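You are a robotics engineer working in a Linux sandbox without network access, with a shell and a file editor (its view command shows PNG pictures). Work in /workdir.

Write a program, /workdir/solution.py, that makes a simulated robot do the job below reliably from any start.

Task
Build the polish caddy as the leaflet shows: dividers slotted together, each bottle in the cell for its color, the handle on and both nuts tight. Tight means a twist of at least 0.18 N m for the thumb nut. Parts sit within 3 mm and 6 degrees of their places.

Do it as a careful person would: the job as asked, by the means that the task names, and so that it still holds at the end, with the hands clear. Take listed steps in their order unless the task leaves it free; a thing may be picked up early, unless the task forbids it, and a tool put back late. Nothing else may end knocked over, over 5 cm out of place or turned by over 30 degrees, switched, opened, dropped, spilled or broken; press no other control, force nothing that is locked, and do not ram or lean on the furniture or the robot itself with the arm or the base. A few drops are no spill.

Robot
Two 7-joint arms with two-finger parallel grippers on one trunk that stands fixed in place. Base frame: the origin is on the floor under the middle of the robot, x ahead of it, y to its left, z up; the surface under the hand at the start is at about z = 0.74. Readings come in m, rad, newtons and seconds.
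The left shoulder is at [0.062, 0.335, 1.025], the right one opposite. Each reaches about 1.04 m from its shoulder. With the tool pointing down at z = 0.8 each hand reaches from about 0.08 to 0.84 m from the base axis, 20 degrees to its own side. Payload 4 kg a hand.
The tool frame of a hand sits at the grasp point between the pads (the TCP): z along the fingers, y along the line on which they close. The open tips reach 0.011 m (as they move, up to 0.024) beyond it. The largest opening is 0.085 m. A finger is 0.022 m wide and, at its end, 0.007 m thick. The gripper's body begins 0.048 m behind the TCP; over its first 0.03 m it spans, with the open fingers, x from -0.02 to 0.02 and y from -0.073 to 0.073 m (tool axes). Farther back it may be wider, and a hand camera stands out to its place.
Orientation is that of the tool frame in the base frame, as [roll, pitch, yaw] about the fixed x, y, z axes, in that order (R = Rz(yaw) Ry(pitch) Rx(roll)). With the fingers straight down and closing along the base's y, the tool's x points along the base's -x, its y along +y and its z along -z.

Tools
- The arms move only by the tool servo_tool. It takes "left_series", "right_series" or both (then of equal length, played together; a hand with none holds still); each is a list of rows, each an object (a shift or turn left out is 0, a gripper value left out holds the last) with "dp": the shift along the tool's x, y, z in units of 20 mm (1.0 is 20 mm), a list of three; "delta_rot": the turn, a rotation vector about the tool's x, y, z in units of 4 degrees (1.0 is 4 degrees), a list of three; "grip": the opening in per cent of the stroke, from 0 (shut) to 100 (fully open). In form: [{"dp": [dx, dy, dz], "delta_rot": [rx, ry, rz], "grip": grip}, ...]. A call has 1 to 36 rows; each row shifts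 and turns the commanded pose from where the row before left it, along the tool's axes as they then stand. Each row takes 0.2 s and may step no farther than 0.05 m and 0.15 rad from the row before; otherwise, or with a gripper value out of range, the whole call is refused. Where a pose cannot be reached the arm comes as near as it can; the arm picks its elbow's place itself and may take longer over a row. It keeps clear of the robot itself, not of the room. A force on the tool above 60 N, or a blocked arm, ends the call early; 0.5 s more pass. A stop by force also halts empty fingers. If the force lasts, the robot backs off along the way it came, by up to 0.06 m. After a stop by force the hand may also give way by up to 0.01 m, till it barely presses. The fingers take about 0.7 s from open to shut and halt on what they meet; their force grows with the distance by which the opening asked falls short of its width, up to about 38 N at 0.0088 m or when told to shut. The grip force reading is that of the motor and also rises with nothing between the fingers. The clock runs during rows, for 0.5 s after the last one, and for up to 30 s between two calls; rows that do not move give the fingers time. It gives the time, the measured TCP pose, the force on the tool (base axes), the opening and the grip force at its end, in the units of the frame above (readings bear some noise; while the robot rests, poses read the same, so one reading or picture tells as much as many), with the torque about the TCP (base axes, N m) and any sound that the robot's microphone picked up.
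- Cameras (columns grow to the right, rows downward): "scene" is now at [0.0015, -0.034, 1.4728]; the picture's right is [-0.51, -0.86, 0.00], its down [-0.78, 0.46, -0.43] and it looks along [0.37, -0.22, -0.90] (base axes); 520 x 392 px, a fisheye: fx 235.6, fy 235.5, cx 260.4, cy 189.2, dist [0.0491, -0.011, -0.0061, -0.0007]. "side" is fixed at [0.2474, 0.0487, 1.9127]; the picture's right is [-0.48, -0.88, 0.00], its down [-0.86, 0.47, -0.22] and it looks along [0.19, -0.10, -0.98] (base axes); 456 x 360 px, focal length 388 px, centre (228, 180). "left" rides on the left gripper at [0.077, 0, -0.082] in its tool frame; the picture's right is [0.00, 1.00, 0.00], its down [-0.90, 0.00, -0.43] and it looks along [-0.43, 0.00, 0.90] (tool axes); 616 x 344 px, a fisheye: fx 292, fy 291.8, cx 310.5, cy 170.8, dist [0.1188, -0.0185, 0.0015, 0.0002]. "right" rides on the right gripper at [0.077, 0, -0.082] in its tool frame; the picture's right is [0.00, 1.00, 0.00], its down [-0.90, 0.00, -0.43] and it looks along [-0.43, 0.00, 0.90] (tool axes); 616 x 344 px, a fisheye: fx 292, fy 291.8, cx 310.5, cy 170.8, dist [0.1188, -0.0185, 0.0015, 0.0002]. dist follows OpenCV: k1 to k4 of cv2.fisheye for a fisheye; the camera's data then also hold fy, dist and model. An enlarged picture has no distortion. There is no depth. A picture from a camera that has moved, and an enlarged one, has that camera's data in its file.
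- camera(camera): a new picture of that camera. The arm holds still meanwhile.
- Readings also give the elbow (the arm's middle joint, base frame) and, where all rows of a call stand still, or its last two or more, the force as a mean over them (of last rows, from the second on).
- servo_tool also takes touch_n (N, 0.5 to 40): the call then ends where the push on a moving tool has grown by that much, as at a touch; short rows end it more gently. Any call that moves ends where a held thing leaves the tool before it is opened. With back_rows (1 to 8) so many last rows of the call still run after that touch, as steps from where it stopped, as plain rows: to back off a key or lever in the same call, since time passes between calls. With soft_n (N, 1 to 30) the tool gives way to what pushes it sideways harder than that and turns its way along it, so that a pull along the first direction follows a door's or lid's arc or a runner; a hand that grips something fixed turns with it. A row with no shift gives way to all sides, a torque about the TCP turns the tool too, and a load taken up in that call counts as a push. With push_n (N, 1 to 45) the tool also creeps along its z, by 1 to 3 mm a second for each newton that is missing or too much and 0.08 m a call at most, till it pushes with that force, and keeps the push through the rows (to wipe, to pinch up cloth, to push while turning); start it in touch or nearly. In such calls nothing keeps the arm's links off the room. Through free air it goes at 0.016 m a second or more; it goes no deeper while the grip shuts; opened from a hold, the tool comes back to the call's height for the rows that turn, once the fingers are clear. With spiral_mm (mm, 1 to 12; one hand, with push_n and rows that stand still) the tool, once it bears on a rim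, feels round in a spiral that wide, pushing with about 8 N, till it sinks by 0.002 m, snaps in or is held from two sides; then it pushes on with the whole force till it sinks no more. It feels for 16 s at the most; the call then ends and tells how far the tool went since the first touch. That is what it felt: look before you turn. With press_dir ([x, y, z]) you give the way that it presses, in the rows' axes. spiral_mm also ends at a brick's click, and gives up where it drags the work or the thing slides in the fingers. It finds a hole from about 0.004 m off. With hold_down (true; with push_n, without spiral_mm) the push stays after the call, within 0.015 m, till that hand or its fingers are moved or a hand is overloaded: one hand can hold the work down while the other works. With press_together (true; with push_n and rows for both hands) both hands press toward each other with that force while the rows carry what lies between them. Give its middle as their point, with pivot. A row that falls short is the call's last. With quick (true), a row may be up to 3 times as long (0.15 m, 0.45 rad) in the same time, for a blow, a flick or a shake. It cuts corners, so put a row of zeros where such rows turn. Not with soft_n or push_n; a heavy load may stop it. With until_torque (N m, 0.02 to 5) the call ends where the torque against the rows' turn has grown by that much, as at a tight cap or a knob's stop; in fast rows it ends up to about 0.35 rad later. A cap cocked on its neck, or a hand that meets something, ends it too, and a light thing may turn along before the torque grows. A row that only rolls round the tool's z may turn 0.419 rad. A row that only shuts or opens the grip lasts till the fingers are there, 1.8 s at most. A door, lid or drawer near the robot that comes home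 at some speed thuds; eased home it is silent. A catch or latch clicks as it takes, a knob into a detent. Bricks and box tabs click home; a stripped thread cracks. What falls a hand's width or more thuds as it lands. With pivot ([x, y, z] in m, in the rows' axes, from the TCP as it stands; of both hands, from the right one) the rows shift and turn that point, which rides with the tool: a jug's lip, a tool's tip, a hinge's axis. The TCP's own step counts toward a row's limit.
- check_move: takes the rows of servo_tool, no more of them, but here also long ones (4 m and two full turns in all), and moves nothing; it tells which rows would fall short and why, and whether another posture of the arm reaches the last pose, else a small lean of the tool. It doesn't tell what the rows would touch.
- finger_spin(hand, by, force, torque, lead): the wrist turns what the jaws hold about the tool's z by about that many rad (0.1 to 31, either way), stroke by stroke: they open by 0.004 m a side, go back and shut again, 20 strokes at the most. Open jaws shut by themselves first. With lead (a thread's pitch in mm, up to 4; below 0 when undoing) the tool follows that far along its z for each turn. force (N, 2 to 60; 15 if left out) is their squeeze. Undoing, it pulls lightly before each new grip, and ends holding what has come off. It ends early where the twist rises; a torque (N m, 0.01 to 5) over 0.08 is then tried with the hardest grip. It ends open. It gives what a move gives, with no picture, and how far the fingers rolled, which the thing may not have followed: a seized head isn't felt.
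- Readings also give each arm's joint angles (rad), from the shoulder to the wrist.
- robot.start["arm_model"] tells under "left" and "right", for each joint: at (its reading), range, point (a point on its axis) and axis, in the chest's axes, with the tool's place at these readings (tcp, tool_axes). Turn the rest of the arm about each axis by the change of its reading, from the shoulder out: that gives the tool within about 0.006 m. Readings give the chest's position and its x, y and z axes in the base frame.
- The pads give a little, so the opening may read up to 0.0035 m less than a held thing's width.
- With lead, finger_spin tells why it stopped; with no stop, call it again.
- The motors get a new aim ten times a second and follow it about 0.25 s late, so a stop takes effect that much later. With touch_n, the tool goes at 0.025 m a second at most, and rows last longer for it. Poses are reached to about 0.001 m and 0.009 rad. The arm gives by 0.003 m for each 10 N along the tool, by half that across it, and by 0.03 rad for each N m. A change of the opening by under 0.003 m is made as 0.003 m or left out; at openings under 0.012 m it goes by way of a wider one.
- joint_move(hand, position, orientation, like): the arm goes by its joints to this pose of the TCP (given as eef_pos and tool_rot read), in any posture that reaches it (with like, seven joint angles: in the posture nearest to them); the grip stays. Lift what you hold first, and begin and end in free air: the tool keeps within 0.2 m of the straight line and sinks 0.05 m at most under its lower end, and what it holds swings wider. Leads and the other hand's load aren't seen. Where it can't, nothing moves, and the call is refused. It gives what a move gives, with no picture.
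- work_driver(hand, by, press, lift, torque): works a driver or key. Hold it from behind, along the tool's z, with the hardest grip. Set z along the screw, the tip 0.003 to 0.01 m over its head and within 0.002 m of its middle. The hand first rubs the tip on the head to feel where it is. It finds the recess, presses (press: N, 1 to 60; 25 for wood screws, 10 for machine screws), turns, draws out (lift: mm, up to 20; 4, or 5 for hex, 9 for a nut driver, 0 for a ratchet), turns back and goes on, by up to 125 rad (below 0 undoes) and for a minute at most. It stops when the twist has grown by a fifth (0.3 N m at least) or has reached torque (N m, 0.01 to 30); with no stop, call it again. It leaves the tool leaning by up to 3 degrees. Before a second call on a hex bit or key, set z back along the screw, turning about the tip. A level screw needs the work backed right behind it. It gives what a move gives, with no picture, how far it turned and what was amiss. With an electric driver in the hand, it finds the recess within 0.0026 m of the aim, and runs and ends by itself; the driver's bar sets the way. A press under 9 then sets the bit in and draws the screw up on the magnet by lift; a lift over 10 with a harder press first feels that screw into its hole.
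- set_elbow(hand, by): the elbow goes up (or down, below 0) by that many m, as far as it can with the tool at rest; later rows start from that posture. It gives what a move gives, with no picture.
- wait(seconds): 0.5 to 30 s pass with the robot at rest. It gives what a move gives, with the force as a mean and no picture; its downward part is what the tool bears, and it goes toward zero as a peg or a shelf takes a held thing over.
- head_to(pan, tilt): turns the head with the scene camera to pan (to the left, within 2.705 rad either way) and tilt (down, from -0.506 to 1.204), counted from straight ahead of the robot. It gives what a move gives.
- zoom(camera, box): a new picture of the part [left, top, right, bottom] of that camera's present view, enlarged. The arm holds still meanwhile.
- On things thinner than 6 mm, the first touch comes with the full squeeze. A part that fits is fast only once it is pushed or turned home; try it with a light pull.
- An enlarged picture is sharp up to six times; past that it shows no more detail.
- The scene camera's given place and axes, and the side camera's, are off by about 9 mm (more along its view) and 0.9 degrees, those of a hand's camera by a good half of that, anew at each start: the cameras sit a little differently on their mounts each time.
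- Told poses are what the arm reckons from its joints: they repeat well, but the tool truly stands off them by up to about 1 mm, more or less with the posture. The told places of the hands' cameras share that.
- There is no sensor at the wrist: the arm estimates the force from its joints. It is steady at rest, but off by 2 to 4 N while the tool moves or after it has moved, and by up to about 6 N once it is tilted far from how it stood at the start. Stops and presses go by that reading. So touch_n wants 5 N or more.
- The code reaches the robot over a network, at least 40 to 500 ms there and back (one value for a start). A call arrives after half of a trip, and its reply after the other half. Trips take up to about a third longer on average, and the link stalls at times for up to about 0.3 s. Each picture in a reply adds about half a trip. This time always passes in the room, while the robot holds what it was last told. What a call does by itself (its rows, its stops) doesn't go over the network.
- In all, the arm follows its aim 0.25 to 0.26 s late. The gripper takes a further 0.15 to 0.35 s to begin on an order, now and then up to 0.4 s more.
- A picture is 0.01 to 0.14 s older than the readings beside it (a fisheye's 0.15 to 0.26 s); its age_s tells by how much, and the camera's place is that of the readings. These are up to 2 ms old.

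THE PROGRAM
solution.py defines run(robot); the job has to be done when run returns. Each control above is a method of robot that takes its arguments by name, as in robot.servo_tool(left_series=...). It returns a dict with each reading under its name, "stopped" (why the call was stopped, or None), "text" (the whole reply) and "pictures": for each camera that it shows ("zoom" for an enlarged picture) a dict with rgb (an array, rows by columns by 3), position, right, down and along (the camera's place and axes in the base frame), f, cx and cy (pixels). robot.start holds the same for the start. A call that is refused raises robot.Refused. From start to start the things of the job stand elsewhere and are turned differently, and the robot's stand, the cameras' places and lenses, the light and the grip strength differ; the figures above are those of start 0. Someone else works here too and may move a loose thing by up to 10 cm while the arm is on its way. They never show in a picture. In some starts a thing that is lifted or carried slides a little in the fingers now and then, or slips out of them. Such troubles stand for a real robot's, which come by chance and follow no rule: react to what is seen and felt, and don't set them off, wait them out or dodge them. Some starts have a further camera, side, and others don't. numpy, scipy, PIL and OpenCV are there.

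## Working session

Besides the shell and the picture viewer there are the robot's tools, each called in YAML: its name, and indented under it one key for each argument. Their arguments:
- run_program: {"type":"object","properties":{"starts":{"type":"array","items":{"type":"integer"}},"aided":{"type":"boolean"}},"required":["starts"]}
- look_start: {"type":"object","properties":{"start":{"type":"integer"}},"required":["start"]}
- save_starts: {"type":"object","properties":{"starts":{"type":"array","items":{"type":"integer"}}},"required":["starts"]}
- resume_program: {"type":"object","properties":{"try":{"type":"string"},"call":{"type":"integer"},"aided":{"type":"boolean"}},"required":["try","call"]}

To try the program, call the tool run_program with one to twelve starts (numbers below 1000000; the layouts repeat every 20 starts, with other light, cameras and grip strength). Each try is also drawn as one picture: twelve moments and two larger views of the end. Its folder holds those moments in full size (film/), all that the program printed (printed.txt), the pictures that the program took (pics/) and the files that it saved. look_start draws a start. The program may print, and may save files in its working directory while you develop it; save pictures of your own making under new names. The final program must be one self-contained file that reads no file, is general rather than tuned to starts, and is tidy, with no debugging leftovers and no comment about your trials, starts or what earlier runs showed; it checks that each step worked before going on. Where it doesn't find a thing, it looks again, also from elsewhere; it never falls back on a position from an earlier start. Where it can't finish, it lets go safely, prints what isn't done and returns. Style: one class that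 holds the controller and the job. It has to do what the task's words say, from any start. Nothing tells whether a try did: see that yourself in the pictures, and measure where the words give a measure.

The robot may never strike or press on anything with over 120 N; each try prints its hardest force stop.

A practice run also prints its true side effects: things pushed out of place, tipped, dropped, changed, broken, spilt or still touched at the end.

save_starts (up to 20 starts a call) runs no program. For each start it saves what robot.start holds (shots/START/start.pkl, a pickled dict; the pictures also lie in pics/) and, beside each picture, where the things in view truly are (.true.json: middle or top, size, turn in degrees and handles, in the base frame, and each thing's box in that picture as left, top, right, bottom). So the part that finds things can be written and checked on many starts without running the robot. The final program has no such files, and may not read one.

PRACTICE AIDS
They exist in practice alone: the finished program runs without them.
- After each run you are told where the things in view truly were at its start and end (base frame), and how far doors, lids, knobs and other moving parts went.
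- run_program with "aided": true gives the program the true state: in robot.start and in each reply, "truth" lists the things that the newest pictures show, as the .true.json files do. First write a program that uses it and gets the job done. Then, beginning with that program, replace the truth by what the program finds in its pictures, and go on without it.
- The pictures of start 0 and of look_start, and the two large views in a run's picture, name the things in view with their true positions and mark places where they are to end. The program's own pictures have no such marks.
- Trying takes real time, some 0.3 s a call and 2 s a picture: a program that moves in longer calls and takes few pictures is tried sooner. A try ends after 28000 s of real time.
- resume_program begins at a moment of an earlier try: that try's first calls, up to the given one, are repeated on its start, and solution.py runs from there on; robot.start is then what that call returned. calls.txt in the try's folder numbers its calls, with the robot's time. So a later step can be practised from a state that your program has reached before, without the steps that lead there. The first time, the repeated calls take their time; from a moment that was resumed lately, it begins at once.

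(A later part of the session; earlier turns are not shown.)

```bash
cd /workdir && cat src/a_head.py src/b_parts.py
```

```text
"""Builds the polish caddy: dividers, bottles by colour, handle, two thumb nuts.

Every part is known as a few convex pieces. A part is located by fitting the outline of these
pieces to enlarged pictures; a held part is fitted together with the base that takes it, and the
hand is corrected until the two line up. Lengths are in metres, poses are 4 x 4 matrices.
"""
from copy import copy
from functools import lru_cache, partial
from itertools import product, takewhile
from types import SimpleNamespace as Record

import cv2
import numpy as np
from scipy.ndimage import gaussian_filter1d
from scipy.spatial import ConvexHull
from scipy.spatial.transform import Rotation

MM, DEG = 1e-3, np.pi / 180
HANDS = ("left", "right")
TABLE = 0.74
UPPER_ARM, FOREARM, WRIST, STROKE = 0.4208, 0.3144, 0.3095, 0.085
TINT = np.float32([[1, -0.5, 0.08], [0, 1, 0.08], [-1, -0.5, 0.08]])
COLOURS = {  # as they look on a table of 140 grey
    "table": (140, 140, 140), "marble": (190, 190, 195), "paper": (195, 195, 195), "robot": (30, 30, 30),
    "walnut": (100, 66, 50), "groove": (30, 22, 18), "wood": (162, 141, 106), "brass": (125, 90, 26),
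    "pink": (181, 118, 153), "purple": (74, 35, 116), "blue": (35, 62, 151), "white": (197, 196, 203),
    "black": (19, 18, 18), "red": (137, 30, 31), "orange": (178, 97, 45), "yellow": (193, 174, 67),
    "green": (52, 128, 59), "teal": (38, 135, 141)}
MAP_X, MAP_Y = np.arange(0, 1.2, MM), np.arange(-1, 0.9, MM)
CELL = 4 * MM
GRID_X, GRID_Y = np.arange(0.14, 0.98, CELL), np.arange(-0.85, 0.7, CELL)
THREAD = 1 * MM  # per turn
TIGHT = 0.2  # N m
AIMS = ((0, 0), (-1, 0), (1, 0), (-0.4, 0.7), (-0.4, -0.7), (-2, 0), (2, 0))  # of one try after another, in clearances
SNUG = 8 * MM  # how much wider than a part the fingers open where there is little room
MEETING = (0.45, 0, TABLE + 0.29)  # where one hand passes a part to the other
STEEPEST = 56 * DEG  # the most that a hand leans at a part
MARGINS = (1, 3, 5, 8, 12)  # mm of room round the hand
BACK_ROW = ("pink", "purple", "blue", "white", "black")  # from the left, as seen from the base's FRONT print
FRONT_ROW = ("red", "orange", "yellow", "green", "teal")


def pose(position=(0, 0, 0), turn=(0, 0, 0)):
    """A pose from a position and a rotation vector or matrix."""
    matrix = np.eye(4)
    matrix[:3, :3] = turn if np.ndim(turn) == 2 else Rotation.from_rotvec(turn).as_matrix()
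    matrix[:3, 3] = position
    return matrix


def place(frame, points):
    """Points carried by a pose, or by each of a stack of poses."""
    if np.ndim(frame) == 3:
        return points @ frame[:, :3, :3].transpose(0, 2, 1) + frame[:, None, :3, 3]
    return np.asarray(points, float) @ frame[:3, :3].T + frame[:3, 3]


def between(first, second):
    """Shift and rotation vector that lead from one pose to another, in the first one's axes."""
    step = np.linalg.inv(first) @ second
    return np.r_[step[:3, 3], Rotation.from_matrix(step[:3, :3]).as_rotvec()]


def wrap(angle, period=2 * np.pi):
    return (angle + period / 2) % period - period / 2


def bearing(vector):
    return np.arctan2(vector[1], vector[0])


def piece(stuff, points):
    """A convex piece of one material."""
    points = np.asarray(points, float)
    planes = np.unique(np.round(ConvexHull(points).equations, 6), axis=0)
    return Record(stuff=stuff, points=points, planes=planes)


def block(stuff, xs, ys, zs, bevel=0.0):
    """A box with bevelled edges, from its ranges in mm."""
    ends = np.sort([xs, ys, zs], axis=1)
    inset = [bevel * (1 - np.eye(3)[k]) for k in range(3 if bevel else 1)]
    corners = [ends[[0, 1, 2], side] + (1 - 2 * np.array(side)) * cut
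               for side in np.ndindex(2, 2, 2) for cut in inset]
    return piece(stuff, np.array(corners) * MM)


def lathe(stuff, profile, start=(0, 0, 0), axis=(0, 0, 1), sides=28):
    """A turned piece, from (radius, distance along the axis) pairs in mm."""
    axis = np.array(axis) / np.linalg.norm(axis)
    across = np.linalg.svd(axis[None])[2][1:]
    angles = np.arange(sides) * 2 * np.pi / sides
    ring = np.c_[np.cos(angles), np.sin(angles)] @ across
    return piece(stuff, np.vstack([start + radius * ring + along * axis for radius, along in profile]) * MM)


def rod(stuff, radius, start, end, sides=16):
    axis = np.subtract(end, start)
    return lathe(stuff, [(radius, 0), (radius, np.linalg.norm(axis))], start, axis, sides)


def stance(position, heading, lean=(0, 0, 0)):
    """A tool pose: fingers down and the camera side at a heading, then leaned by a rotation vector."""
    return pose(position, (Rotation.from_rotvec(lean) * Rotation.from_euler("xz", (np.pi, heading))).as_matrix())


def attitude(tool):
    """Heading and lean of a tool pose."""
    axis = np.array([tool[1, 2], -tool[0, 2], 0])
    lean = axis / max(np.linalg.norm(axis), 1e-9) * np.arctan2(np.linalg.norm(axis), -tool[2, 2])
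    return bearing(Rotation.from_rotvec(-lean).apply(tool[:3, 0])), lean


def camera_pose(picture):
    axes = np.column_stack([picture[key] for key in ("right", "down", "along")])
    return pose(picture["position"], Rotation.from_matrix(axes).as_matrix())


def relief(things, xs, ys):
    """The height of the things' tops above the table, over a grid."""
    heights = np.zeros((len(xs), len(ys)), np.float32)
    for thing in things:
        for part in thing.pieces:
            points, (a, b, c, d) = place(thing.pose, part.points), (part.planes @ np.linalg.inv(thing.pose)).T
            i, j = (slice(*np.searchsorted(line, (ends.min(), ends.max()))) for line, ends in zip((xs, ys), points.T))
            c = np.where(np.abs(c) < 1e-9, 1e-9, c)
            cut = -(a * xs[i, None, None] + b * ys[j, None] + d) / c
            top, bottom = np.where(c > 0, cut, np.inf).min(2), np.where(c > 0, -np.inf, cut).max(2)
            heights[i, j] = np.maximum(heights[i, j], np.where(top > bottom, top - TABLE, 0))
    return heights


def widen(image, cells):
    return cv2.dilate(image, cv2.getStructuringElement(cv2.MORPH_ELLIPSE, (2 * cells + 1,) * 2))


def moved(pieces, frame):
    return [Record(stuff=part.stuff, points=place(frame, part.points), planes=part.planes @ np.linalg.inv(frame))
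            for part in pieces]


def play(shift, turn):
    """How far a pose may be off along (mm) and about (degrees) its own axes."""
    return np.r_[np.broadcast_to(shift, 3) * MM, np.broadcast_to(turn, 3) * DEG]


def cloud(pieces, spacing):
    """Points on the surfaces of the pieces."""
    clouds = []
    for part in pieces:
        lines = [np.linspace(ends.min(), ends.max(), int(np.ptp(ends) / spacing) + 2) for ends in part.points.T]
        grid = np.stack(np.meshgrid(*lines), 3).reshape(-1, 3)
        depth = (grid @ part.planes[:, :3].T + part.planes[:, 3]).max(1)
        clouds.append(grid[(depth < 0.3 * MM) & (depth > -0.7 * spacing)])
    return np.vstack(clouds)


def samples(pieces, count, height=np.inf):
    """For each main material of the pieces, so many points on it, up to a height."""
    stuffs = sorted({part.stuff for part in pieces})
    clouds = {stuff: cloud([part for part in pieces if part.stuff == stuff], CELL) for stuff in stuffs}
    clouds = {stuff: points[points[:, 2] < height] for stuff, points in clouds.items()}
    return {stuff: np.random.default_rng(0).permutation(points)[:count] for stuff, points in clouds.items()
            if len(points) > 0.15 * sum(map(len, clouds.values()))}


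def skin(pieces, count):
    """Points spread evenly over the pieces, and the normals there."""
    hulls = [ConvexHull(part.points) for part in pieces]
    facets = np.vstack([hull.points[hull.simplices] for hull in hulls])
    areas = np.linalg.norm(np.cross(facets[:, 1] - facets[:, 0], facets[:, 2] - facets[:, 0]), axis=1)
    drawn = np.searchsorted(np.cumsum(areas), (np.arange(count) + 0.5) * areas.sum() / count)
    shares = np.random.default_rng(0).dirichlet((1, 1, 1), count)
    return np.einsum("nk,nkc->nc", shares, facets[drawn]), np.vstack([hull.equations for hull in hulls])[drawn, :3]


def lifted(frame, height):
    return pose((0, 0, height)) @ frame


def about(point, turn):
    """A turn about a point."""
    return pose(point, turn) @ pose(np.negative(point))


def spins(count, span=2 * np.pi, first=0.0):
    """Poses turned about z in even steps."""
    return [pose(turn=(0, 0, first + span * k / count)) for k in range(count)]


def climb(score, frame, size):
    """Slides and turns a pose on the table while its score rises."""
    best = score(frame)
    for step in np.repeat([16 * MM, 8 * MM, 4 * MM], 6):
        for x, y, turn in np.vstack([np.eye(3), -np.eye(3)]) * (step, step, step / max(size, 0.1)):
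            trial = pose(frame[:3, 3] + (x, y, 0), pose(turn=(0, 0, turn))[:3, :3] @ frame[:3, :3])
            if (value := score(trial)) > best:
                best, frame = value, trial
    return frame


def distinct(frames, points, gap):
    """These poses, without those that put the points about where an earlier one does."""
    kept = []
    for frame, spots in zip(frames, place(frames, points)):
        box = np.r_[spots.min(0), spots.max(0)]
        if all(np.abs(box - other).max() > gap for _, other in kept):
            kept.append((frame, box))
    return [frame for frame, _ in kept]


def corners(pieces):
    points = np.vstack([part.points for part in pieces])
    return points[ConvexHull(points).vertices]


def flat(frame, height=TABLE):
    """This pose, set level at a height."""
    return pose((*frame[:2, 3], height), (0, 0, bearing(frame[:3, 0])))


def bedded(frame, hull):
    """This pose, laid on the table with one of its axes upright if it is nearly so, or if it dips into the table."""
    up = frame[:3, np.abs(frame[2, :3]).argmax()]
    turn, gap = np.cross(up * np.sign(up[2]), (0, 0, 1)), place(frame, hull)[:, 2].min() - TABLE
    if gap > -3 * MM and (gap > 3 * MM or np.linalg.norm(turn) > np.sin(8 * DEG)):
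        return frame
    frame = about(place(frame, hull.mean(0)), turn / np.sinc(np.arccos(min(abs(up[2]), 1)) / np.pi)) @ frame
    return lifted(frame, TABLE - place(frame, hull)[:, 2].min())


def base_pieces():
    """Marble plate with its walnut frame and two studs; x runs along it, the front is at -y."""
    pieces = [block("marble", (-168, 168), (-47.5, 47.5), (0, 14), 0.5)]
    for side in (-1, 1):
        pieces.append(block("walnut", (-107.5, 107.5), (43.5 * side, 47.5 * side), (14, 38), 0.4))
        pieces.append(block("walnut", (103.5 * side, 107.5 * side), (-43.5, 43.5), (14, 38), 0.4))
        for ends in ((-103.5, -62), (-58, -22), (-18, 18), (22, 58), (62, 103.5)):
            pieces.append(block("walnut", ends, (38.7 * side, 43.5 * side), (14, 38), 0.4))
        for ends in ((-38.5, -2), (2, 38.5)):
            pieces.append(block("walnut", (98.6 * side, 103.5 * side), ends, (14, 38), 0.4))
        pieces += [block("groove", (x - 2, x + 2), (43.3 * side, 43.5 * side), (14, 37)) for x in (-60, -20, 20, 60)]
        pieces.append(block("groove", (103.3 * side, 103.5 * side), (-2, 2), (14, 37)))
        pieces.append(lathe("brass", [(2.9, 14), (2.9, 30), (1.9, 31)], (150 * side, 0, 0)))
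    return pieces


def leaflet_pieces():
    """A sheet that leans back toward +y."""
    corners = [(x, y + back, z) for x in (-210, 210) for y, z in ((0, 2), (151, 264)) for back in (0, 2)]
    return [piece("paper", np.array(corners) * MM)]


def rack_pieces():
    rails = [block("wood", (-105, 105), (row + 2 * side, row + 8 * side), (8, 20), 0.4)
             for row in (-50, 0, 50) for side in (-1, 1)]
    return [block("wood", (-110, 110), (-70, 70), (0, 8), 0.4)] + rails


def strip_pieces():
    pegs = [rod("wood", 3, (x, 0, 8), (x, 0, 20)) for x in (-150, 150)]
    return [block("wood", (-170, 170), (-25, 25), (0, 8), 0.4)] + pegs


def long_divider_pieces():
    pieces = [block("wood", (-103, 103), (-1.5, 1.5), (0, 19))]
    for left, right in ((-103, -62), (-58, -22), (-18, 18), (22, 58), (62, 103)):
        corners = [(left, 19), (right, 19), (left, 35.5), (right, 35.5),
                   (left + 1.8 * (left > -100), 38), (right - 1.8 * (right < 100), 38)]
        pieces.append(piece("wood", [np.array([x, y, z]) * MM for x, z in corners for y in (-1.5, 1.5)]))
    return pieces


def short_divider_pieces():
    legs = [block("wood", (2 * side, 43 * side), (-1.5, 1.5), (0, 19)) for side in (-1, 1)]
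    return legs + [block("wood", (-43, 43), (-1.5, 1.5), (19, 38))]


def bottle_pieces(colour):
    return [lathe(colour, [(13.5, 0), (15.8, 1.2), (16.5, 3.5), (16.5, 34), (14.5, 38), (8.6, 42)]),
            lathe("brass", [(8.6, 42), (8.6, 47)]), lathe(colour, [(8.6, 47), (8, 76), (7, 77)])]


def handle_pieces():
    pieces = [lathe("walnut", [(7, -50), (8.9, -48), (8.9, 48), (7, 50)], (0, 0, 125), (1, 0, 0))]
    bend = [(96 + 20 * np.cos(a), 105 + 20 * np.sin(a)) for a in np.linspace(0, np.pi / 2, 4)]
    line = np.array([(x, 0, z) for x, z in [(116, 4)] + bend + [(50, 125)]])
    for side in (-1, 1):
        pieces.append(block("brass", (110.3 * side, 163.5 * side), (-10.9, 10.9), (0, 4), 0.3))
        pieces += [rod("brass", 2.8, a * (side, 1, 1), b * (side, 1, 1)) for a, b in zip(line, line[1:])]
    return pieces


def nut_pieces():
    return [lathe("brass", [(7.8, 0), (7.8, 5)]), lathe("brass", [(12.3, 5), (13.3, 6), (13.3, 15), (12.3, 16)])]


def fingertips(width):
    """How far the fingers reach past the TCP at this opening, in mm."""
    return np.sqrt(57 ** 2 - (width / 2 / MM - 5.5) ** 2) - 32.5


@lru_cache(maxsize=200)
def gripper_pieces(width):
    """The hand in its tool frame, at this opening."""
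    gap, tip = width / 2 / MM, fingertips(width)
    pieces = [block("robot", (-20, 20), (-73, 73), (-90, -48)), block("robot", (-36, 36), (-38, 38), (-140, -80)),
              block("robot", (-58, 97), (-17, 17), (-124, -85)), block("robot", (-46, 46), (-46, 46), (-300, -140))]
    finger = ((11.5, 7.5, (tip - 6, tip)), (11.5, 14, (tip - 38, tip - 6)), (20, 38, (-48, tip - 36)))
    return pieces + [block("robot", (-half, half), (gap * side, (gap + thick) * side), span)
                     for side in (-1, 1) for half, thick, span in finger]


@lru_cache(maxsize=None)
def hand_cloud(width):
    return np.vstack([cloud([part], max(3 * MM, np.ptp(part.points, axis=0).max() / 18))
                      for part in gripper_pieces(width)])


def clashes(points, width, margin):
    """Tells whether any of these points in the tool frame comes this close to the hand."""
    points = np.c_[points, np.ones(len(points))]
    return any(((points @ solid.planes.T).max(1) < margin).any() for solid in gripper_pieces(width))


def grasp(width, point, pad, pitch=0, roll=0):
    """A hold on a part where it is this wide: the pads, this far past the TCP, meet a point of it (mm, degrees)."""
    lean = pose(turn=(roll * DEG, 0, 0)) @ pose(turn=(0, pitch * DEG, 0))
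    return Record(width=width * MM, pose=stance(np.multiply(point, MM), 0) @ lean @ pose((0, 0, -pad * MM)), toll=0)


def pinch(width, point, roll=0):
    """A line across a part, along its y or rolled from there, whose ends the pads can hold (mm, degrees)."""
    return Record(width=width * MM, point=np.multiply(point, MM), axis=(0, np.cos(roll * DEG), np.sin(roll * DEG)))


def divider_traits(half, seats, slots, heights):
    """Grasps from above at the seats, pinches across the faces and from edge to edge, points in slots and on the rim."""
    box = np.array([(-half, 0, 0), (half, 0, 0), (half, 0, 38), (-half, 0, 38)]) * MM
    rim = np.vstack([np.linspace(start, end, 13)[1:] for start, end in zip(box, np.roll(box, 1, 0))][::-1])
    faces = [pinch(3, (x, 0, z)) for x in np.linspace(8 - half, half - 8, half // 12 + 1) for z in (7, 31)]
    edges = [pinch(38, (x, 0, 19), 90) for x in np.linspace(2 - half, half - 2, half // 6 + 1)]
    return dict(grasps=[grasp(3, (x, 0, 29), 14, pitch) for x in seats for pitch in range(-40, 41, 10)],
                pinches=faces + edges, slots=list(product(slots, heights)), rim=rim)


def make_thing(name, pieces, postures=(), on=None, offset=None, **more):
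    """Something that stands on the table in one of these postures, or sits on another thing, at an offset."""
    return Record(name=name, pieces=pieces, postures=postures, on=on, offset=offset, pose=None, former=None, **more)


def make_parts(rack, strip):
    """The parts in the leaflet's order.

    goal: the part's pose on the base. depth: how far it slides in. landing: how far above it comes to rest.
    grasps: the ways to hold it for that. stops: how it can be put down. spares: ways to turn it from stop to stop.
    pinches: where else it can be held. slack: how much wider the fingers come for it.
    give: how far it may shift and turn in them. clearance: how closely it has to be lined up.
    """
    def part(name, kind, pieces, goal, turn=0.0, **traits):
        plain = dict(landing=0.0, sweep=[pose()], stops=[], spares=[], slots=[], rim=[], threaded=False, done=False)
        goal = pose(np.multiply(goal, MM), (0, 0, turn))
        return make_thing(name, pieces, kind=kind, goal=goal, **{**plain, **traits})

    def lying(middle, radius):
        return [turn @ pose((-middle, 0, radius), (0, 90 * DEG, 0)) for turn in spins(8)]

    divider = dict(on=rack, symmetries=spins(2), depth=24 * MM, slack=21 * MM, give=play((5, 0.7, 3), (1, 8, 0.5)),
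                   clearance=0.5 * MM)
    bottle = dict(postures=[pose()], stops=[pose()] + lying(35 * MM, 16.5 * MM), symmetries=spins(24), depth=38 * MM,
                  slack=33 * MM, give=play((5, 0.7, 5), (3, 5, 0.5)), clearance=2 * MM,
                  grasps=[grasp(16.6, (0, 0, 64), 13, pitch) for pitch in (-45, -30, -15, 0, 10, 20, 30, 40, 50)],
                  spares=[grasp(width, (0, 0, z), 14, side * pitch) for side in (-1, 1) for width, z, pitch in
                          ((16.6, 64, 68), (16.6, 64, 90), (16.6, 64, 112), (33, 20, 45), (33, 20, 90), (33, 14, 135))],
                  pinches=[pinch(16.6, (0, 0, z)) for z in (56, 66, 75)] + [pinch(33, (0, 0, z)) for z in (5, 18, 31)]
                  + [pinch(77, (0, 0, 38.5), 90)])
    handle = dict(on=strip, offset=pose((0, 0, 0.008)), symmetries=spins(2), depth=17 * MM, slack=32 * MM,
                  give=play((5, 0.7, 5), (3, 3, 0.5)), clearance=0.8 * MM,
                  grasps=[grasp(17.6, (0, 0, 125), 3, pitch, roll) for pitch in (-20, 0, 20) for roll in (-20, 0, 20)],
                  pinches=[pinch(17.6, (x, 0, 125), roll) for x in (-45, -20, 20, 45) for roll in range(0, 180, 15)])
    nut = dict(postures=[pose()], stops=[pose(), pose((0, 0, 16 * MM), (0, np.pi, 0))] + lying(10 * MM, 13.3 * MM),
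               symmetries=spins(36), sweep=spins(3, 75 * DEG, -25 * DEG), depth=13 * MM, landing=6.5 * MM,
               slack=29 * MM, give=play((4, 0.7, 0.5), 0.5), clearance=1.2 * MM,
               grasps=[grasp(26.2, (0, 0, 11.5), 18, -15)],
               spares=[grasp(26.2, (side * x, 0, z), pad, side * pitch) for side in (-1, 1) for x, z, pad, pitch in
                       ((-4.5, 17.5, 12, 45), (0, 10.5, 15, 90), (-4.5, -1.5, 12, 135), (0, 9, 18, 180))]
               + [grasp(16, (0, 0, 8), 17, 0, 90)], pinches=[pinch(26.2, (0, 0, 10.5)), pinch(16, (0, 0, 8), 90)])
    return [
        part("long divider", "divider", long_divider_pieces(), (0, 0, 14), offset=pose((0, 0.05, 0.008)),
             **divider, **divider_traits(103, [40], (-60, -20, 20, 60), (24, 28, 32))),
        *(part(f"short divider {k + 1}", "divider", short_divider_pieces(), (40 * k - 60, 0, 14), np.pi / 2,
               offset=pose((0.058 * (-1) ** k, -0.05 * (k // 2), 0.008)),
               **divider, **divider_traits(43, [-19, 19], [0], range(4, 17, 2))) for k in range(4)),
        *(part(f"{colour} bottle", "bottle", bottle_pieces(colour), (40 * k - 80, y, 14), **bottle)
          for row, y in ((BACK_ROW, 20), (FRONT_ROW, -20)) for k, colour in enumerate(row)),
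        part("handle", "handle", handle_pieces(), (0, 0, 14), **handle),
        *(part(f"nut {k + 1}", "nut", nut_pieces(), (x, 0, 18), **nut) for k, x in enumerate((150, -150)))]
```

```bash
cd /workdir && cat src/c_move.py src/d_fit.py
```

```text
class CaddyBuilder:
    def __init__(self, robot):
        self.robot, self.state = robot, robot.start
        self.base = make_thing("base", base_pieces(), spins(30, np.pi))
        self.rack = make_thing("rack", rack_pieces(), spins(30, np.pi, -np.pi))
        self.strip = make_thing("handle's stand", strip_pieces(), spins(45, np.pi))
        self.leaflet = make_thing("leaflet", leaflet_pieces(), spins(24, 120 * DEG, -150 * DEG))
        self.parts = make_parts(self.rack, self.strip)
        self.things, self.held, self.before, self.balked, self.bounds, self.settled = {}, {}, [], [], None, True
        self.lenses, self.chance = dict(robot.start["pictures"]), np.random.default_rng(0)
        self.mounts = {hand: np.linalg.inv(self.tool(hand)) @ camera_pose(self.lenses[hand]) for hand in HANDS}
        self.mounts["scene"] = pose()
        self.shoulders, self.senses = {}, {}
        for hand in HANDS:
            arm = robot.start["arm_model"][hand]
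            self.shoulders[hand] = np.add(arm["point"][1], robot.start["chest position"])
            self.senses[hand] = -np.sign(np.dot(arm["axis"][6], arm["tool_axes"][2]))

    # ---- Moving the arms ----

    def call(self, control, **arguments):
        reply = getattr(self.robot, control)(**arguments)
        self.settled = control in ("wait", "zoom", "camera")
        if "left_eef_pos" in reply:
            self.state = reply
            for hand, grip in list(self.held.items()):
                grip.part.pose = self.tool(hand) @ grip.hold
                if reply[hand + "_width"] < grip.grasp.width / 2:
                    self.forget(self.held.pop(hand).part)
        return reply

    def tool(self, hand):
        turn = Rotation.from_euler("xyz", self.state[hand + "_tool_rot"])
        return pose(self.state[hand + "_eef_pos"], turn.as_matrix())

    def outward(self, hand, tool):
        """From the shoulder to the wrist."""
        return place(tool, (0, 0, -WRIST)) - self.shoulders[hand]

    def twist(self, hand, tool):
        """Roughly the angle of the last joint at this pose."""
        return wrap(attitude(tool)[0] - bearing(self.outward(hand, tool)))

    def reaches(self, hand, tool):
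        """Tells whether the arm gets to a pose with its elbow up and its wrist not bent too far."""
        span = self.outward(hand, tool)
        length = np.linalg.norm(span)
        if not 0.26 < length < UPPER_ARM + FOREARM - 0.018:
            return False
        dip = np.arccos((length ** 2 + FOREARM ** 2 - UPPER_ARM ** 2) / (2 * length * FOREARM))
        slope = np.arcsin(span[2] / length) - dip
        forearm = np.r_[np.cos(slope) * span[:2] / np.hypot(*span[:2]), np.sin(slope)]
        return forearm @ tool[:3, 2] > np.cos(108 * DEG)

    def within_reach(self, hand, tool):
        """This pose, drawn toward the shoulder as far as needed."""
        for _ in range(50):
            if self.reaches(hand, tool):
                break
            span = self.outward(hand, tool) * (1, 1, 0)
            tool = pose(span * (-0.01 if np.linalg.norm(span) > 0.3 else 0.01) / np.linalg.norm(span)) @ tool
        return tool

    def follow(self, hand, poses, stride=0.045, origin=None, **options):
        """Leads the tool straight from pose to pose; tells whether nothing stopped it.

        The way counts from where the tool is, or from the pose last asked of it: then a tool that
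        is held fast builds up no strain.
        """
        marks = [self.tool(hand) if origin is None else origin]
        for goal in poses:
            start, step = marks[-1], between(marks[-1], goal)
            count = int(max(np.linalg.norm(step[:3]) / stride, np.linalg.norm(step[3:]) / 0.145)) + 1
            marks += [start @ pose(*np.split(step * k / count, 2)) for k in range(1, count + 1)]
        steps = [between(a, b) for a, b in zip(marks, marks[1:])]
        rows = [{"dp": (step[:3] / 0.02).tolist(), "delta_rot": (step[3:] / (4 * DEG)).tolist()} for step in steps]
        for first in range(0, len(rows), 36):
            if self.call("servo_tool", **{hand + "_series": rows[first:first + 36]}, **options)["stopped"]:
                return False
        return True

    def move(self, hand, goal, stride=0.03, **options):
        return self.follow(hand, [goal], stride, **options)

    def swing(self, hand, goal):
        """Poses from here to the goal: the wrist goes round the shoulder, and the last joint stays in its range."""
        def polar(tool):
            span = self.outward(hand, tool)
            return np.r_[np.hypot(*span[:2]), bearing(span), span[2], self.twist(hand, tool), attitude(tool)[1]]

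        start, end = polar(self.tool(hand)), polar(goal)
        joint = self.senses[hand] * self.state[hand + "_joint angles"][6]
        start[3] = joint + wrap(start[3] - joint)
        change = end - start
        way = np.linalg.norm(change[:3] * (1, max(start[0], end[0]), 1))
        count = int(max(way / 0.04, (abs(change[1] + change[3]) + np.linalg.norm(change[4:])) / 0.135)) + 2
        return [stance(self.shoulders[hand] + (radius * np.cos(side), radius * np.sin(side), z), side + twist, lean)
                @ pose((0, 0, WRIST)) for radius, side, z, twist, *lean in np.linspace(start, end, count)]

    def grip(self, hand, width):
        """Drives the fingers to an opening and gives the one that they reach."""
        rows = [{"grip": float(np.clip(width / STROKE * 100, 0, 100))}]
        return self.call("servo_tool", **{hand + "_series": rows})[hand + "_width"]

    def vantage(self, hand, point, side, tilt, distance):
        """The tool pose in which the hand's camera looks at a point from a bearing, tilted off the vertical."""
        toward = np.array([np.cos(side) * np.sin(tilt), np.sin(side) * np.sin(tilt), np.cos(tilt)])
        squint = np.arccos(self.mounts[hand][2, 2])
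        tool = stance((0, 0, 0), side, (tilt - squint) * np.array([-np.sin(side), np.cos(side), 0]))
        return self.within_reach(hand, pose(point + distance * toward - place(tool, self.mounts[hand][:3, 3])) @ tool)

    def rest_pose(self, hand):
        """Beside the work, with the camera on the middle of the table."""
        middle = np.array([0.5, -0.05, TABLE])
        away = np.array([0.38, 0.6 if hand == "left" else -0.62, 1.15]) - middle
        distance = np.linalg.norm(away)
        return self.vantage(hand, middle, bearing(away), np.arccos(away[2] / distance), distance)

    def terrain(self, without, margins):
        """Height maps in mm of everything but one thing, grown by each of these margins."""
        heights = relief([thing for thing in self.things.values() if thing is not without], MAP_X, MAP_Y) / MM
        return [widen(np.uint8(np.minimum(heights + (heights > 0) * margin / 2, 255)), margin) for margin in margins]

    @staticmethod
    def headroom(heights, points):
        """How far each of these points stays above a height map."""
        cells = np.clip((points[:, :2] - (MAP_X[0], MAP_Y[0])) / MM, 0, np.subtract(heights.shape, 1)).astype(int)
        return points[:, 2] - TABLE - heights[cells[:, 0], cells[:, 1]] * MM

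    def skyline(self, without=None):
        """A height map to stay above under way: over any bottle, and over the handle while its place is unknown."""
        return np.maximum(self.terrain(without, [25])[0], 80 if "handle" in self.things else 150)

    def travel(self, hand, goal):
        """Straight up, over everything in the way and straight down to the goal; tells whether the hand got there."""
        grip = self.held.get(hand)
        points = hand_cloud(round(self.state[hand + "_width"], 3))
        if grip:
            points = np.vstack([points, place(grip.hold, cloud(grip.part.pieces, 4 * MM))])
        heights, path = self.skyline(grip and grip.part), self.swing(hand, goal)
        level = max(tool[2, 3] - self.headroom(heights, place(tool, points)).min() for tool in path) + 8 * MM
        path = [self.within_reach(hand, lifted(tool, max(level - tool[2, 3], 0))) for tool in path]
        there = ((level < self.tool(hand)[2, 3] or self.move(hand, path[0])) and self.follow(hand, path[1:])
                 and (level < goal[2, 3] or self.move(hand, goal)) and self.is_at(hand, goal))
        if not there and grip is self.held.get(hand):
            self.balked.append(goal)
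        return there

    def is_at(self, hand, goal):
        return (np.abs(between(self.tool(hand), goal)) < play(12, 4)).all()

    def rest(self, hand):
        """Takes a hand out of the way, with its elbow up and, if empty, its fingers out of its camera's sight."""
        goal = self.rest_pose(hand)
        for _ in range(2):
            if not self.is_at(hand, goal):
                self.travel(hand, goal)
        if abs(self.state[hand + "_joint angles"][2]) > 40 * DEG and self.tool(hand)[2, 3] > goal[2, 3] - 0.05:
            side = bearing(self.outward(hand, goal)) * (1 if hand == "right" else -1)
            self.call("joint_move", hand=hand, position=goal[:3, 3].tolist(),
                      orientation=Rotation.from_matrix(goal[:3, :3]).as_euler("xyz").tolist(),
                      like=[side, 0.4, 0, 1.3, 0, 1.3, self.senses[hand] * self.twist(hand, goal)])
        if hand not in self.held and self.state[hand + "_width"] < STROKE - 5 * MM:
            self.grip(hand, STROKE)

    # ---- Taking pictures ----

    def camera(self, name):
        return (camera_pose(self.lenses[name]) if name == "scene" else self.tool(name)) @ self.mounts[name]

    def look(self, name, points, margin):
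        """An enlarged picture of these points and of this much around them."""
        if not self.settled:
            self.call("wait", seconds=0.5)
        lens = self.lenses[name]
        local = place(np.linalg.inv(self.camera(name)), np.reshape(points, (-1, 3)))
        aside = np.maximum(np.linalg.norm(local[:, :2], axis=1, keepdims=True), 1e-9)
        angle = np.minimum(np.arctan2(aside, local[:, 2:]), 1.3)
        angle *= 1 + (lens.get("dist", 0) * angle ** np.array([2, 4, 6, 8])).sum(1, keepdims=True)
        uv = (lens["cx"], lens["cy"]) + lens["f"] * angle * local[:, :2] / aside
        border = lens["f"] * margin / np.linalg.norm(local, axis=1, keepdims=True)
        size = np.array(lens["rgb"].shape[1::-1])
        low, high = np.clip([(uv - border).min(0), (uv + border).max(0)], 0, size)
        span = int(np.clip((high - low).max(), size[0] / 7, size[1]))
        corner = np.clip(np.round((low + high - span) / 2), 0, size - span).astype(int)
        picture = self.call("zoom", camera=name, box=[*corner.tolist(), *(corner + span).tolist()])["pictures"]["zoom"]
        arms = [Record(pose=self.tool(hand), pieces=gripper_pieces(self.state[hand + "_width"])) for hand in HANDS]
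        return Record(name=name, rgb=picture["rgb"], f=picture["f"], centre=np.array([picture["cx"], picture["cy"]]),
                      blur=max(1.0, picture["f"] / lens["f"] / 6), pose=self.camera(name), play=play((3, 3, 7), 0.3),
                      arms=arms, weight=1, mount=None, tints=None)

    # ---- Fitting models to pictures ----

    @staticmethod
    def pixels(view, points):
        """Picture positions and depths of base-frame points."""
        local = (np.asarray(points) - view.pose[:3, 3]) @ view.pose[:3, :3]
        return view.centre + view.f * local[..., :2] / np.maximum(local[..., 2:], 1e-3), local[..., 2]

    @staticmethod
    def sample(image, uv):
        uv = np.asarray(uv, np.float32)
        return cv2.remap(image, uv[..., 0], uv[..., 1], cv2.INTER_LINEAR, borderMode=cv2.BORDER_REPLICATE)

    @staticmethod
    def tint(rgb):
        """Two hue measures and a damped brightness; their steps depend little on light and shadow."""
        return np.log(np.float32(rgb) + 12) @ TINT

    def solids(self, view, things):
        """The pieces of these things that reach into the picture."""
        found, size = [], view.rgb.shape[1::-1]
        for thing in things:
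            for part in thing.pieces:
                uv, depth = self.pixels(view, place(thing.pose, part.points))
                low, high = uv.min(0), uv.max(0)
                if depth.max() > 0.01 and (high > 0).all() and (low < size).all():
                    found.append(Record(thing=thing, part=part, uv=uv, depth=depth, low=low, high=high))
        return found

    @staticmethod
    def nearest(view, uv, solids):
        """For each picture point the index of the solid seen there (-1 for the table) and its depth."""
        rays = np.float32(np.c_[(uv - view.centre) / view.f, np.ones(len(uv))])
        depth = (TABLE - 2 * MM - view.pose[2, 3]) / np.minimum(rays @ view.pose[2, :3], -1e-3)
        index = np.full(len(uv), -1)
        for k, solid in enumerate(solids):
            close = np.flatnonzero(((uv >= solid.low) & (uv <= solid.high)).all(1))
            if len(close):
                planes = np.float32(solid.part.planes @ np.linalg.inv(solid.thing.pose) @ view.pose)
                slope = rays[close] @ planes[:, :3].T
                cut = -planes[:, 3] / np.where(np.abs(slope) < 1e-9, 1e-9, slope)
                enter = np.where(slope < 0, cut, 0).max(1)
                hit = (enter > 0.01) & (enter < np.minimum(np.where(slope < 0, np.inf, cut).min(1), depth[close]))
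                depth[close[hit]], index[close[hit]] = enter[hit], k
        return index, depth

    def outline(self, view, things, scenery, keen):
        """Visible points on the outlines of the things, with normals and the step in tint to expect."""
        solids = self.solids(view, things + scenery + view.arms)
        size, rows = np.array(view.rgb.shape[1::-1]), []
        for k, solid in enumerate(solids):
            owner = [i for i, thing in enumerate(things) if thing is solid.thing]
            if not owner or solid.depth.min() < 0.01:
                continue
            ring = cv2.convexHull(solid.uv.astype(np.float32), returnPoints=False)[:, 0]
            a, b = ring, np.roll(ring, -1)
            sides = solid.uv[b] - solid.uv[a]
            lengths = np.linalg.norm(sides, axis=1) + 1e-9
            marks = np.r_[0, np.cumsum(lengths)]
            at = np.arange(1, marks[-1], min(4.0, marks[-1] / 24))
            side = np.searchsorted(marks, at, "right") - 1
            share = ((at - marks[side]) / lengths[side])[:, None]
            uv = solid.uv[a[side]] + share * sides[side]
            near, far = (1 - share) / solid.depth[a[side], None], share / solid.depth[b[side], None]
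            points = (near * solid.part.points[a[side]] + far * solid.part.points[b[side]]) / (near + far)
            normals = sides[side] @ [[0, -1], [1, 0]] / lengths[side, None]
            row = np.c_[points, uv, normals, np.tile([owner[0], k], (len(at), 1)), 1 / (near + far)]
            rows.append(row[((uv > 4) & (uv < size - 5)).all(1)])
        rows = np.vstack(rows + [np.zeros((0, 10))])
        uv, normals, own = rows[:, 3:5], rows[:, 5:7], rows[:, 8].astype(int)
        index, depth = self.nearest(view, np.vstack([uv + d * normals for d in (-1, 1.5, 4)]), solids)
        inner, outer, beyond = index.reshape(3, -1)
        trust = np.where(depth.reshape(3, -1)[1] - rows[:, 9] < 3 * MM, 0.2, 1.0)  # edges in contact lie in shadow
        stuffs = np.array([solid.part.stuff for solid in solids] + ["table"])
        tints = self.tint([COLOURS[stuff] for stuff in stuffs])
        step = tints[outer] - tints[own]
        faint = np.linalg.norm(step, axis=1) < 0.06  # like against like: just a step in shading, either way
        apart = np.array([all(solid.thing is not thing for thing in things) for solid in solids] + [True])[outer]
        step[faint] = (0, 0, 0.06)
        keep = (inner == own) & (stuffs[outer] == stuffs[beyond]) & (stuffs[outer] != "robot") & (~faint | apart & keen)
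        return Record(points=rows[keep, :3], uv=uv[keep], normals=normals[keep], step=step[keep], faint=faint[keep],
                      owner=rows[keep, 7].astype(int), trust=trust[keep], view=view)

    def profiles(self, edge, things, reach):
        """At each offset along the outline's normals, how well the picture shows the expected step, and how steeply."""
        view = edge.view
        depth = np.median(self.pixels(view, self.spots(edge, things))[1])
        stride = max(0.5, reach * view.f / depth / 20)
        count = int(max(reach * view.f / depth, 2.5) / stride)
        width = max(view.blur, 0.8 * stride) / stride
        margin = int(3 * width) + 1
        offsets = np.arange(-count - margin, count + margin + 1) * stride
        image = cv2.GaussianBlur(view.rgb.astype(np.float32), (0, 0), max(0.6, 0.5 * stride))
        colours = self.sample(image, edge.uv[:, None] + edge.normals[:, None] * offsets[:, None])
        wanted = edge.step / (edge.step ** 2).sum(1, keepdims=True)
        level = np.einsum("nsc,nc->ns", self.tint(colours), wanted)
        response = gaussian_filter1d(level, width, axis=1, order=1) * width * np.sqrt(2 * np.pi)
        response[edge.faint] = np.abs(response[edge.faint])
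        steepness = np.linalg.norm(gaussian_filter1d(colours, width, axis=1, order=1), axis=2)
        return offsets[margin:-margin], response[:, margin:-margin], steepness[:, margin:-margin]

    @staticmethod
    def spots(edge, things):
        poses = np.array([thing.pose for thing in things])[edge.owner]
        return np.einsum("nij,nj->ni", poses[:, :3, :3], edge.points) + poses[:, :3, 3]

    def slopes(self, edge, things):
        """Outline points in the base frame, their pixels, and how a shift moves those along the normals."""
        view, spots = edge.view, self.spots(edge, things)
        uv, depth = self.pixels(view, spots)
        lean = -(edge.normals * (uv - view.centre)).sum(1)
        return spots, uv, np.c_[edge.normals * view.f, lean] / depth[:, None] @ view.pose[:3, :3].T

    @staticmethod
    def leverage(frame, spots, slopes):
        """Pixel motion for each of the six small motions of a frame."""
        return np.hstack([slopes @ frame[:3, :3], np.cross(spots - frame[:3, 3], slopes) @ frame[:3, :3]])

    def match(self, edge, things, reach):
        """Sets, for each outline point, the picture edge that it belongs to and that edge's strength."""
        offsets, response, steepness = self.profiles(edge, things, reach)
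        peak = (response[:, 1:-1] >= response[:, :-2]) & (response[:, 1:-1] > response[:, 2:])
        merit = peak * np.minimum(response[:, 1:-1], 0.8) * (1 - 0.5 * (offsets[1:-1] / offsets[-1]) ** 2)
        # Tints draw an edge toward its dark side, so its exact place is taken from the plain colours.
        close = np.abs(offsets[1:-1] - offsets[merit.argmax(1) + 1, None]) <= 1.5 * edge.view.blur
        best, rows = (steepness[:, 1:-1] * close).argmax(1) + 1, np.arange(len(merit))
        before, top, after = (steepness[rows, best + k] for k in (-1, 0, 1))
        shift = np.clip(0.5 * (before - after) / np.minimum(before - 2 * top + after, -1e-9), -0.5, 0.5)
        edge.target = edge.uv + edge.normals * (offsets[best] + shift * (offsets[1] - offsets[0]))[:, None]
        edge.strength = np.clip(merit.max(1) / 0.3 - 0.3, 0, 1)

    def fit(self, views, things, scenery, reaches, mounts=(), keen=False):
        """Moves things and views (and camera mounts) within their play until the outlines lie on the pictures' edges.

        Leaves in each thing the number of its outline points in view and the share of them that are matched.
        """
        items = things + views + list(mounts)
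        starts = [item.pose.copy() for item in items]
        stiffness = np.concatenate([1 / np.maximum(item.play, 1e-7) ** 2 for item in items])
        own = np.zeros((len(items), 6))
        for reach in reaches:
            edges = [edge for edge in (self.outline(view, things, scenery, keen) for view in views) if len(edge.uv)]
            for edge in edges:
                self.match(edge, things, reach)
            for loosen in (1.0, 0.6, 0.35, 0.35):
                matrix, pull = np.diag(stiffness), -stiffness * own.ravel()
                for edge in edges:
                    spots, uv, slopes = self.slopes(edge, things)
                    scale = np.linalg.norm(slopes, axis=1)
                    edge.miss = ((edge.target - uv) * edge.normals).sum(1)
                    edge.noise = np.hypot(0.5 * edge.view.blur, 0.1 * MM * scale)
                    spread = np.hypot(edge.noise, 0.4 * loosen * reach * scale)
                    weight = edge.view.weight * edge.trust * edge.strength / (3 * spread) ** 2
                    weight /= (1 + (edge.miss / spread) ** 2) ** 2
                    jacobian = np.zeros((len(uv), len(items), 6))
                    for k, item in enumerate(items):
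                        if k < len(things):
                            jacobian[:, k] = self.leverage(item.pose, spots, slopes) * (edge.owner == k)[:, None]
                        elif item is edge.view or item is edge.view.mount:
                            jacobian[:, k] = -self.leverage(edge.view.pose, spots, slopes)
                    jacobian = jacobian.reshape(len(uv), -1)
                    matrix += jacobian.T @ (jacobian * weight[:, None])
                    pull += jacobian.T @ (edge.miss * weight)
                own += np.linalg.solve(matrix, pull).reshape(-1, 6)
                for item, start, motion in zip(items, starts, own):
                    shared = sum(own[k] for k, other in enumerate(items) if other is getattr(item, "mount", None))
                    item.pose = start @ pose(*np.split(motion + shared, 2))
        for k, thing in enumerate(things):
            trust = [edge.trust * (edge.owner == k) for edge in edges]
            good = [edge.strength * (np.abs(edge.miss) < 3 * edge.noise) for edge in edges]
            thing.seen = sum(t.sum() for t in trust)
            thing.match = sum(t @ g for t, g in zip(trust, good)) / max(thing.seen, 1)
        return edges
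```

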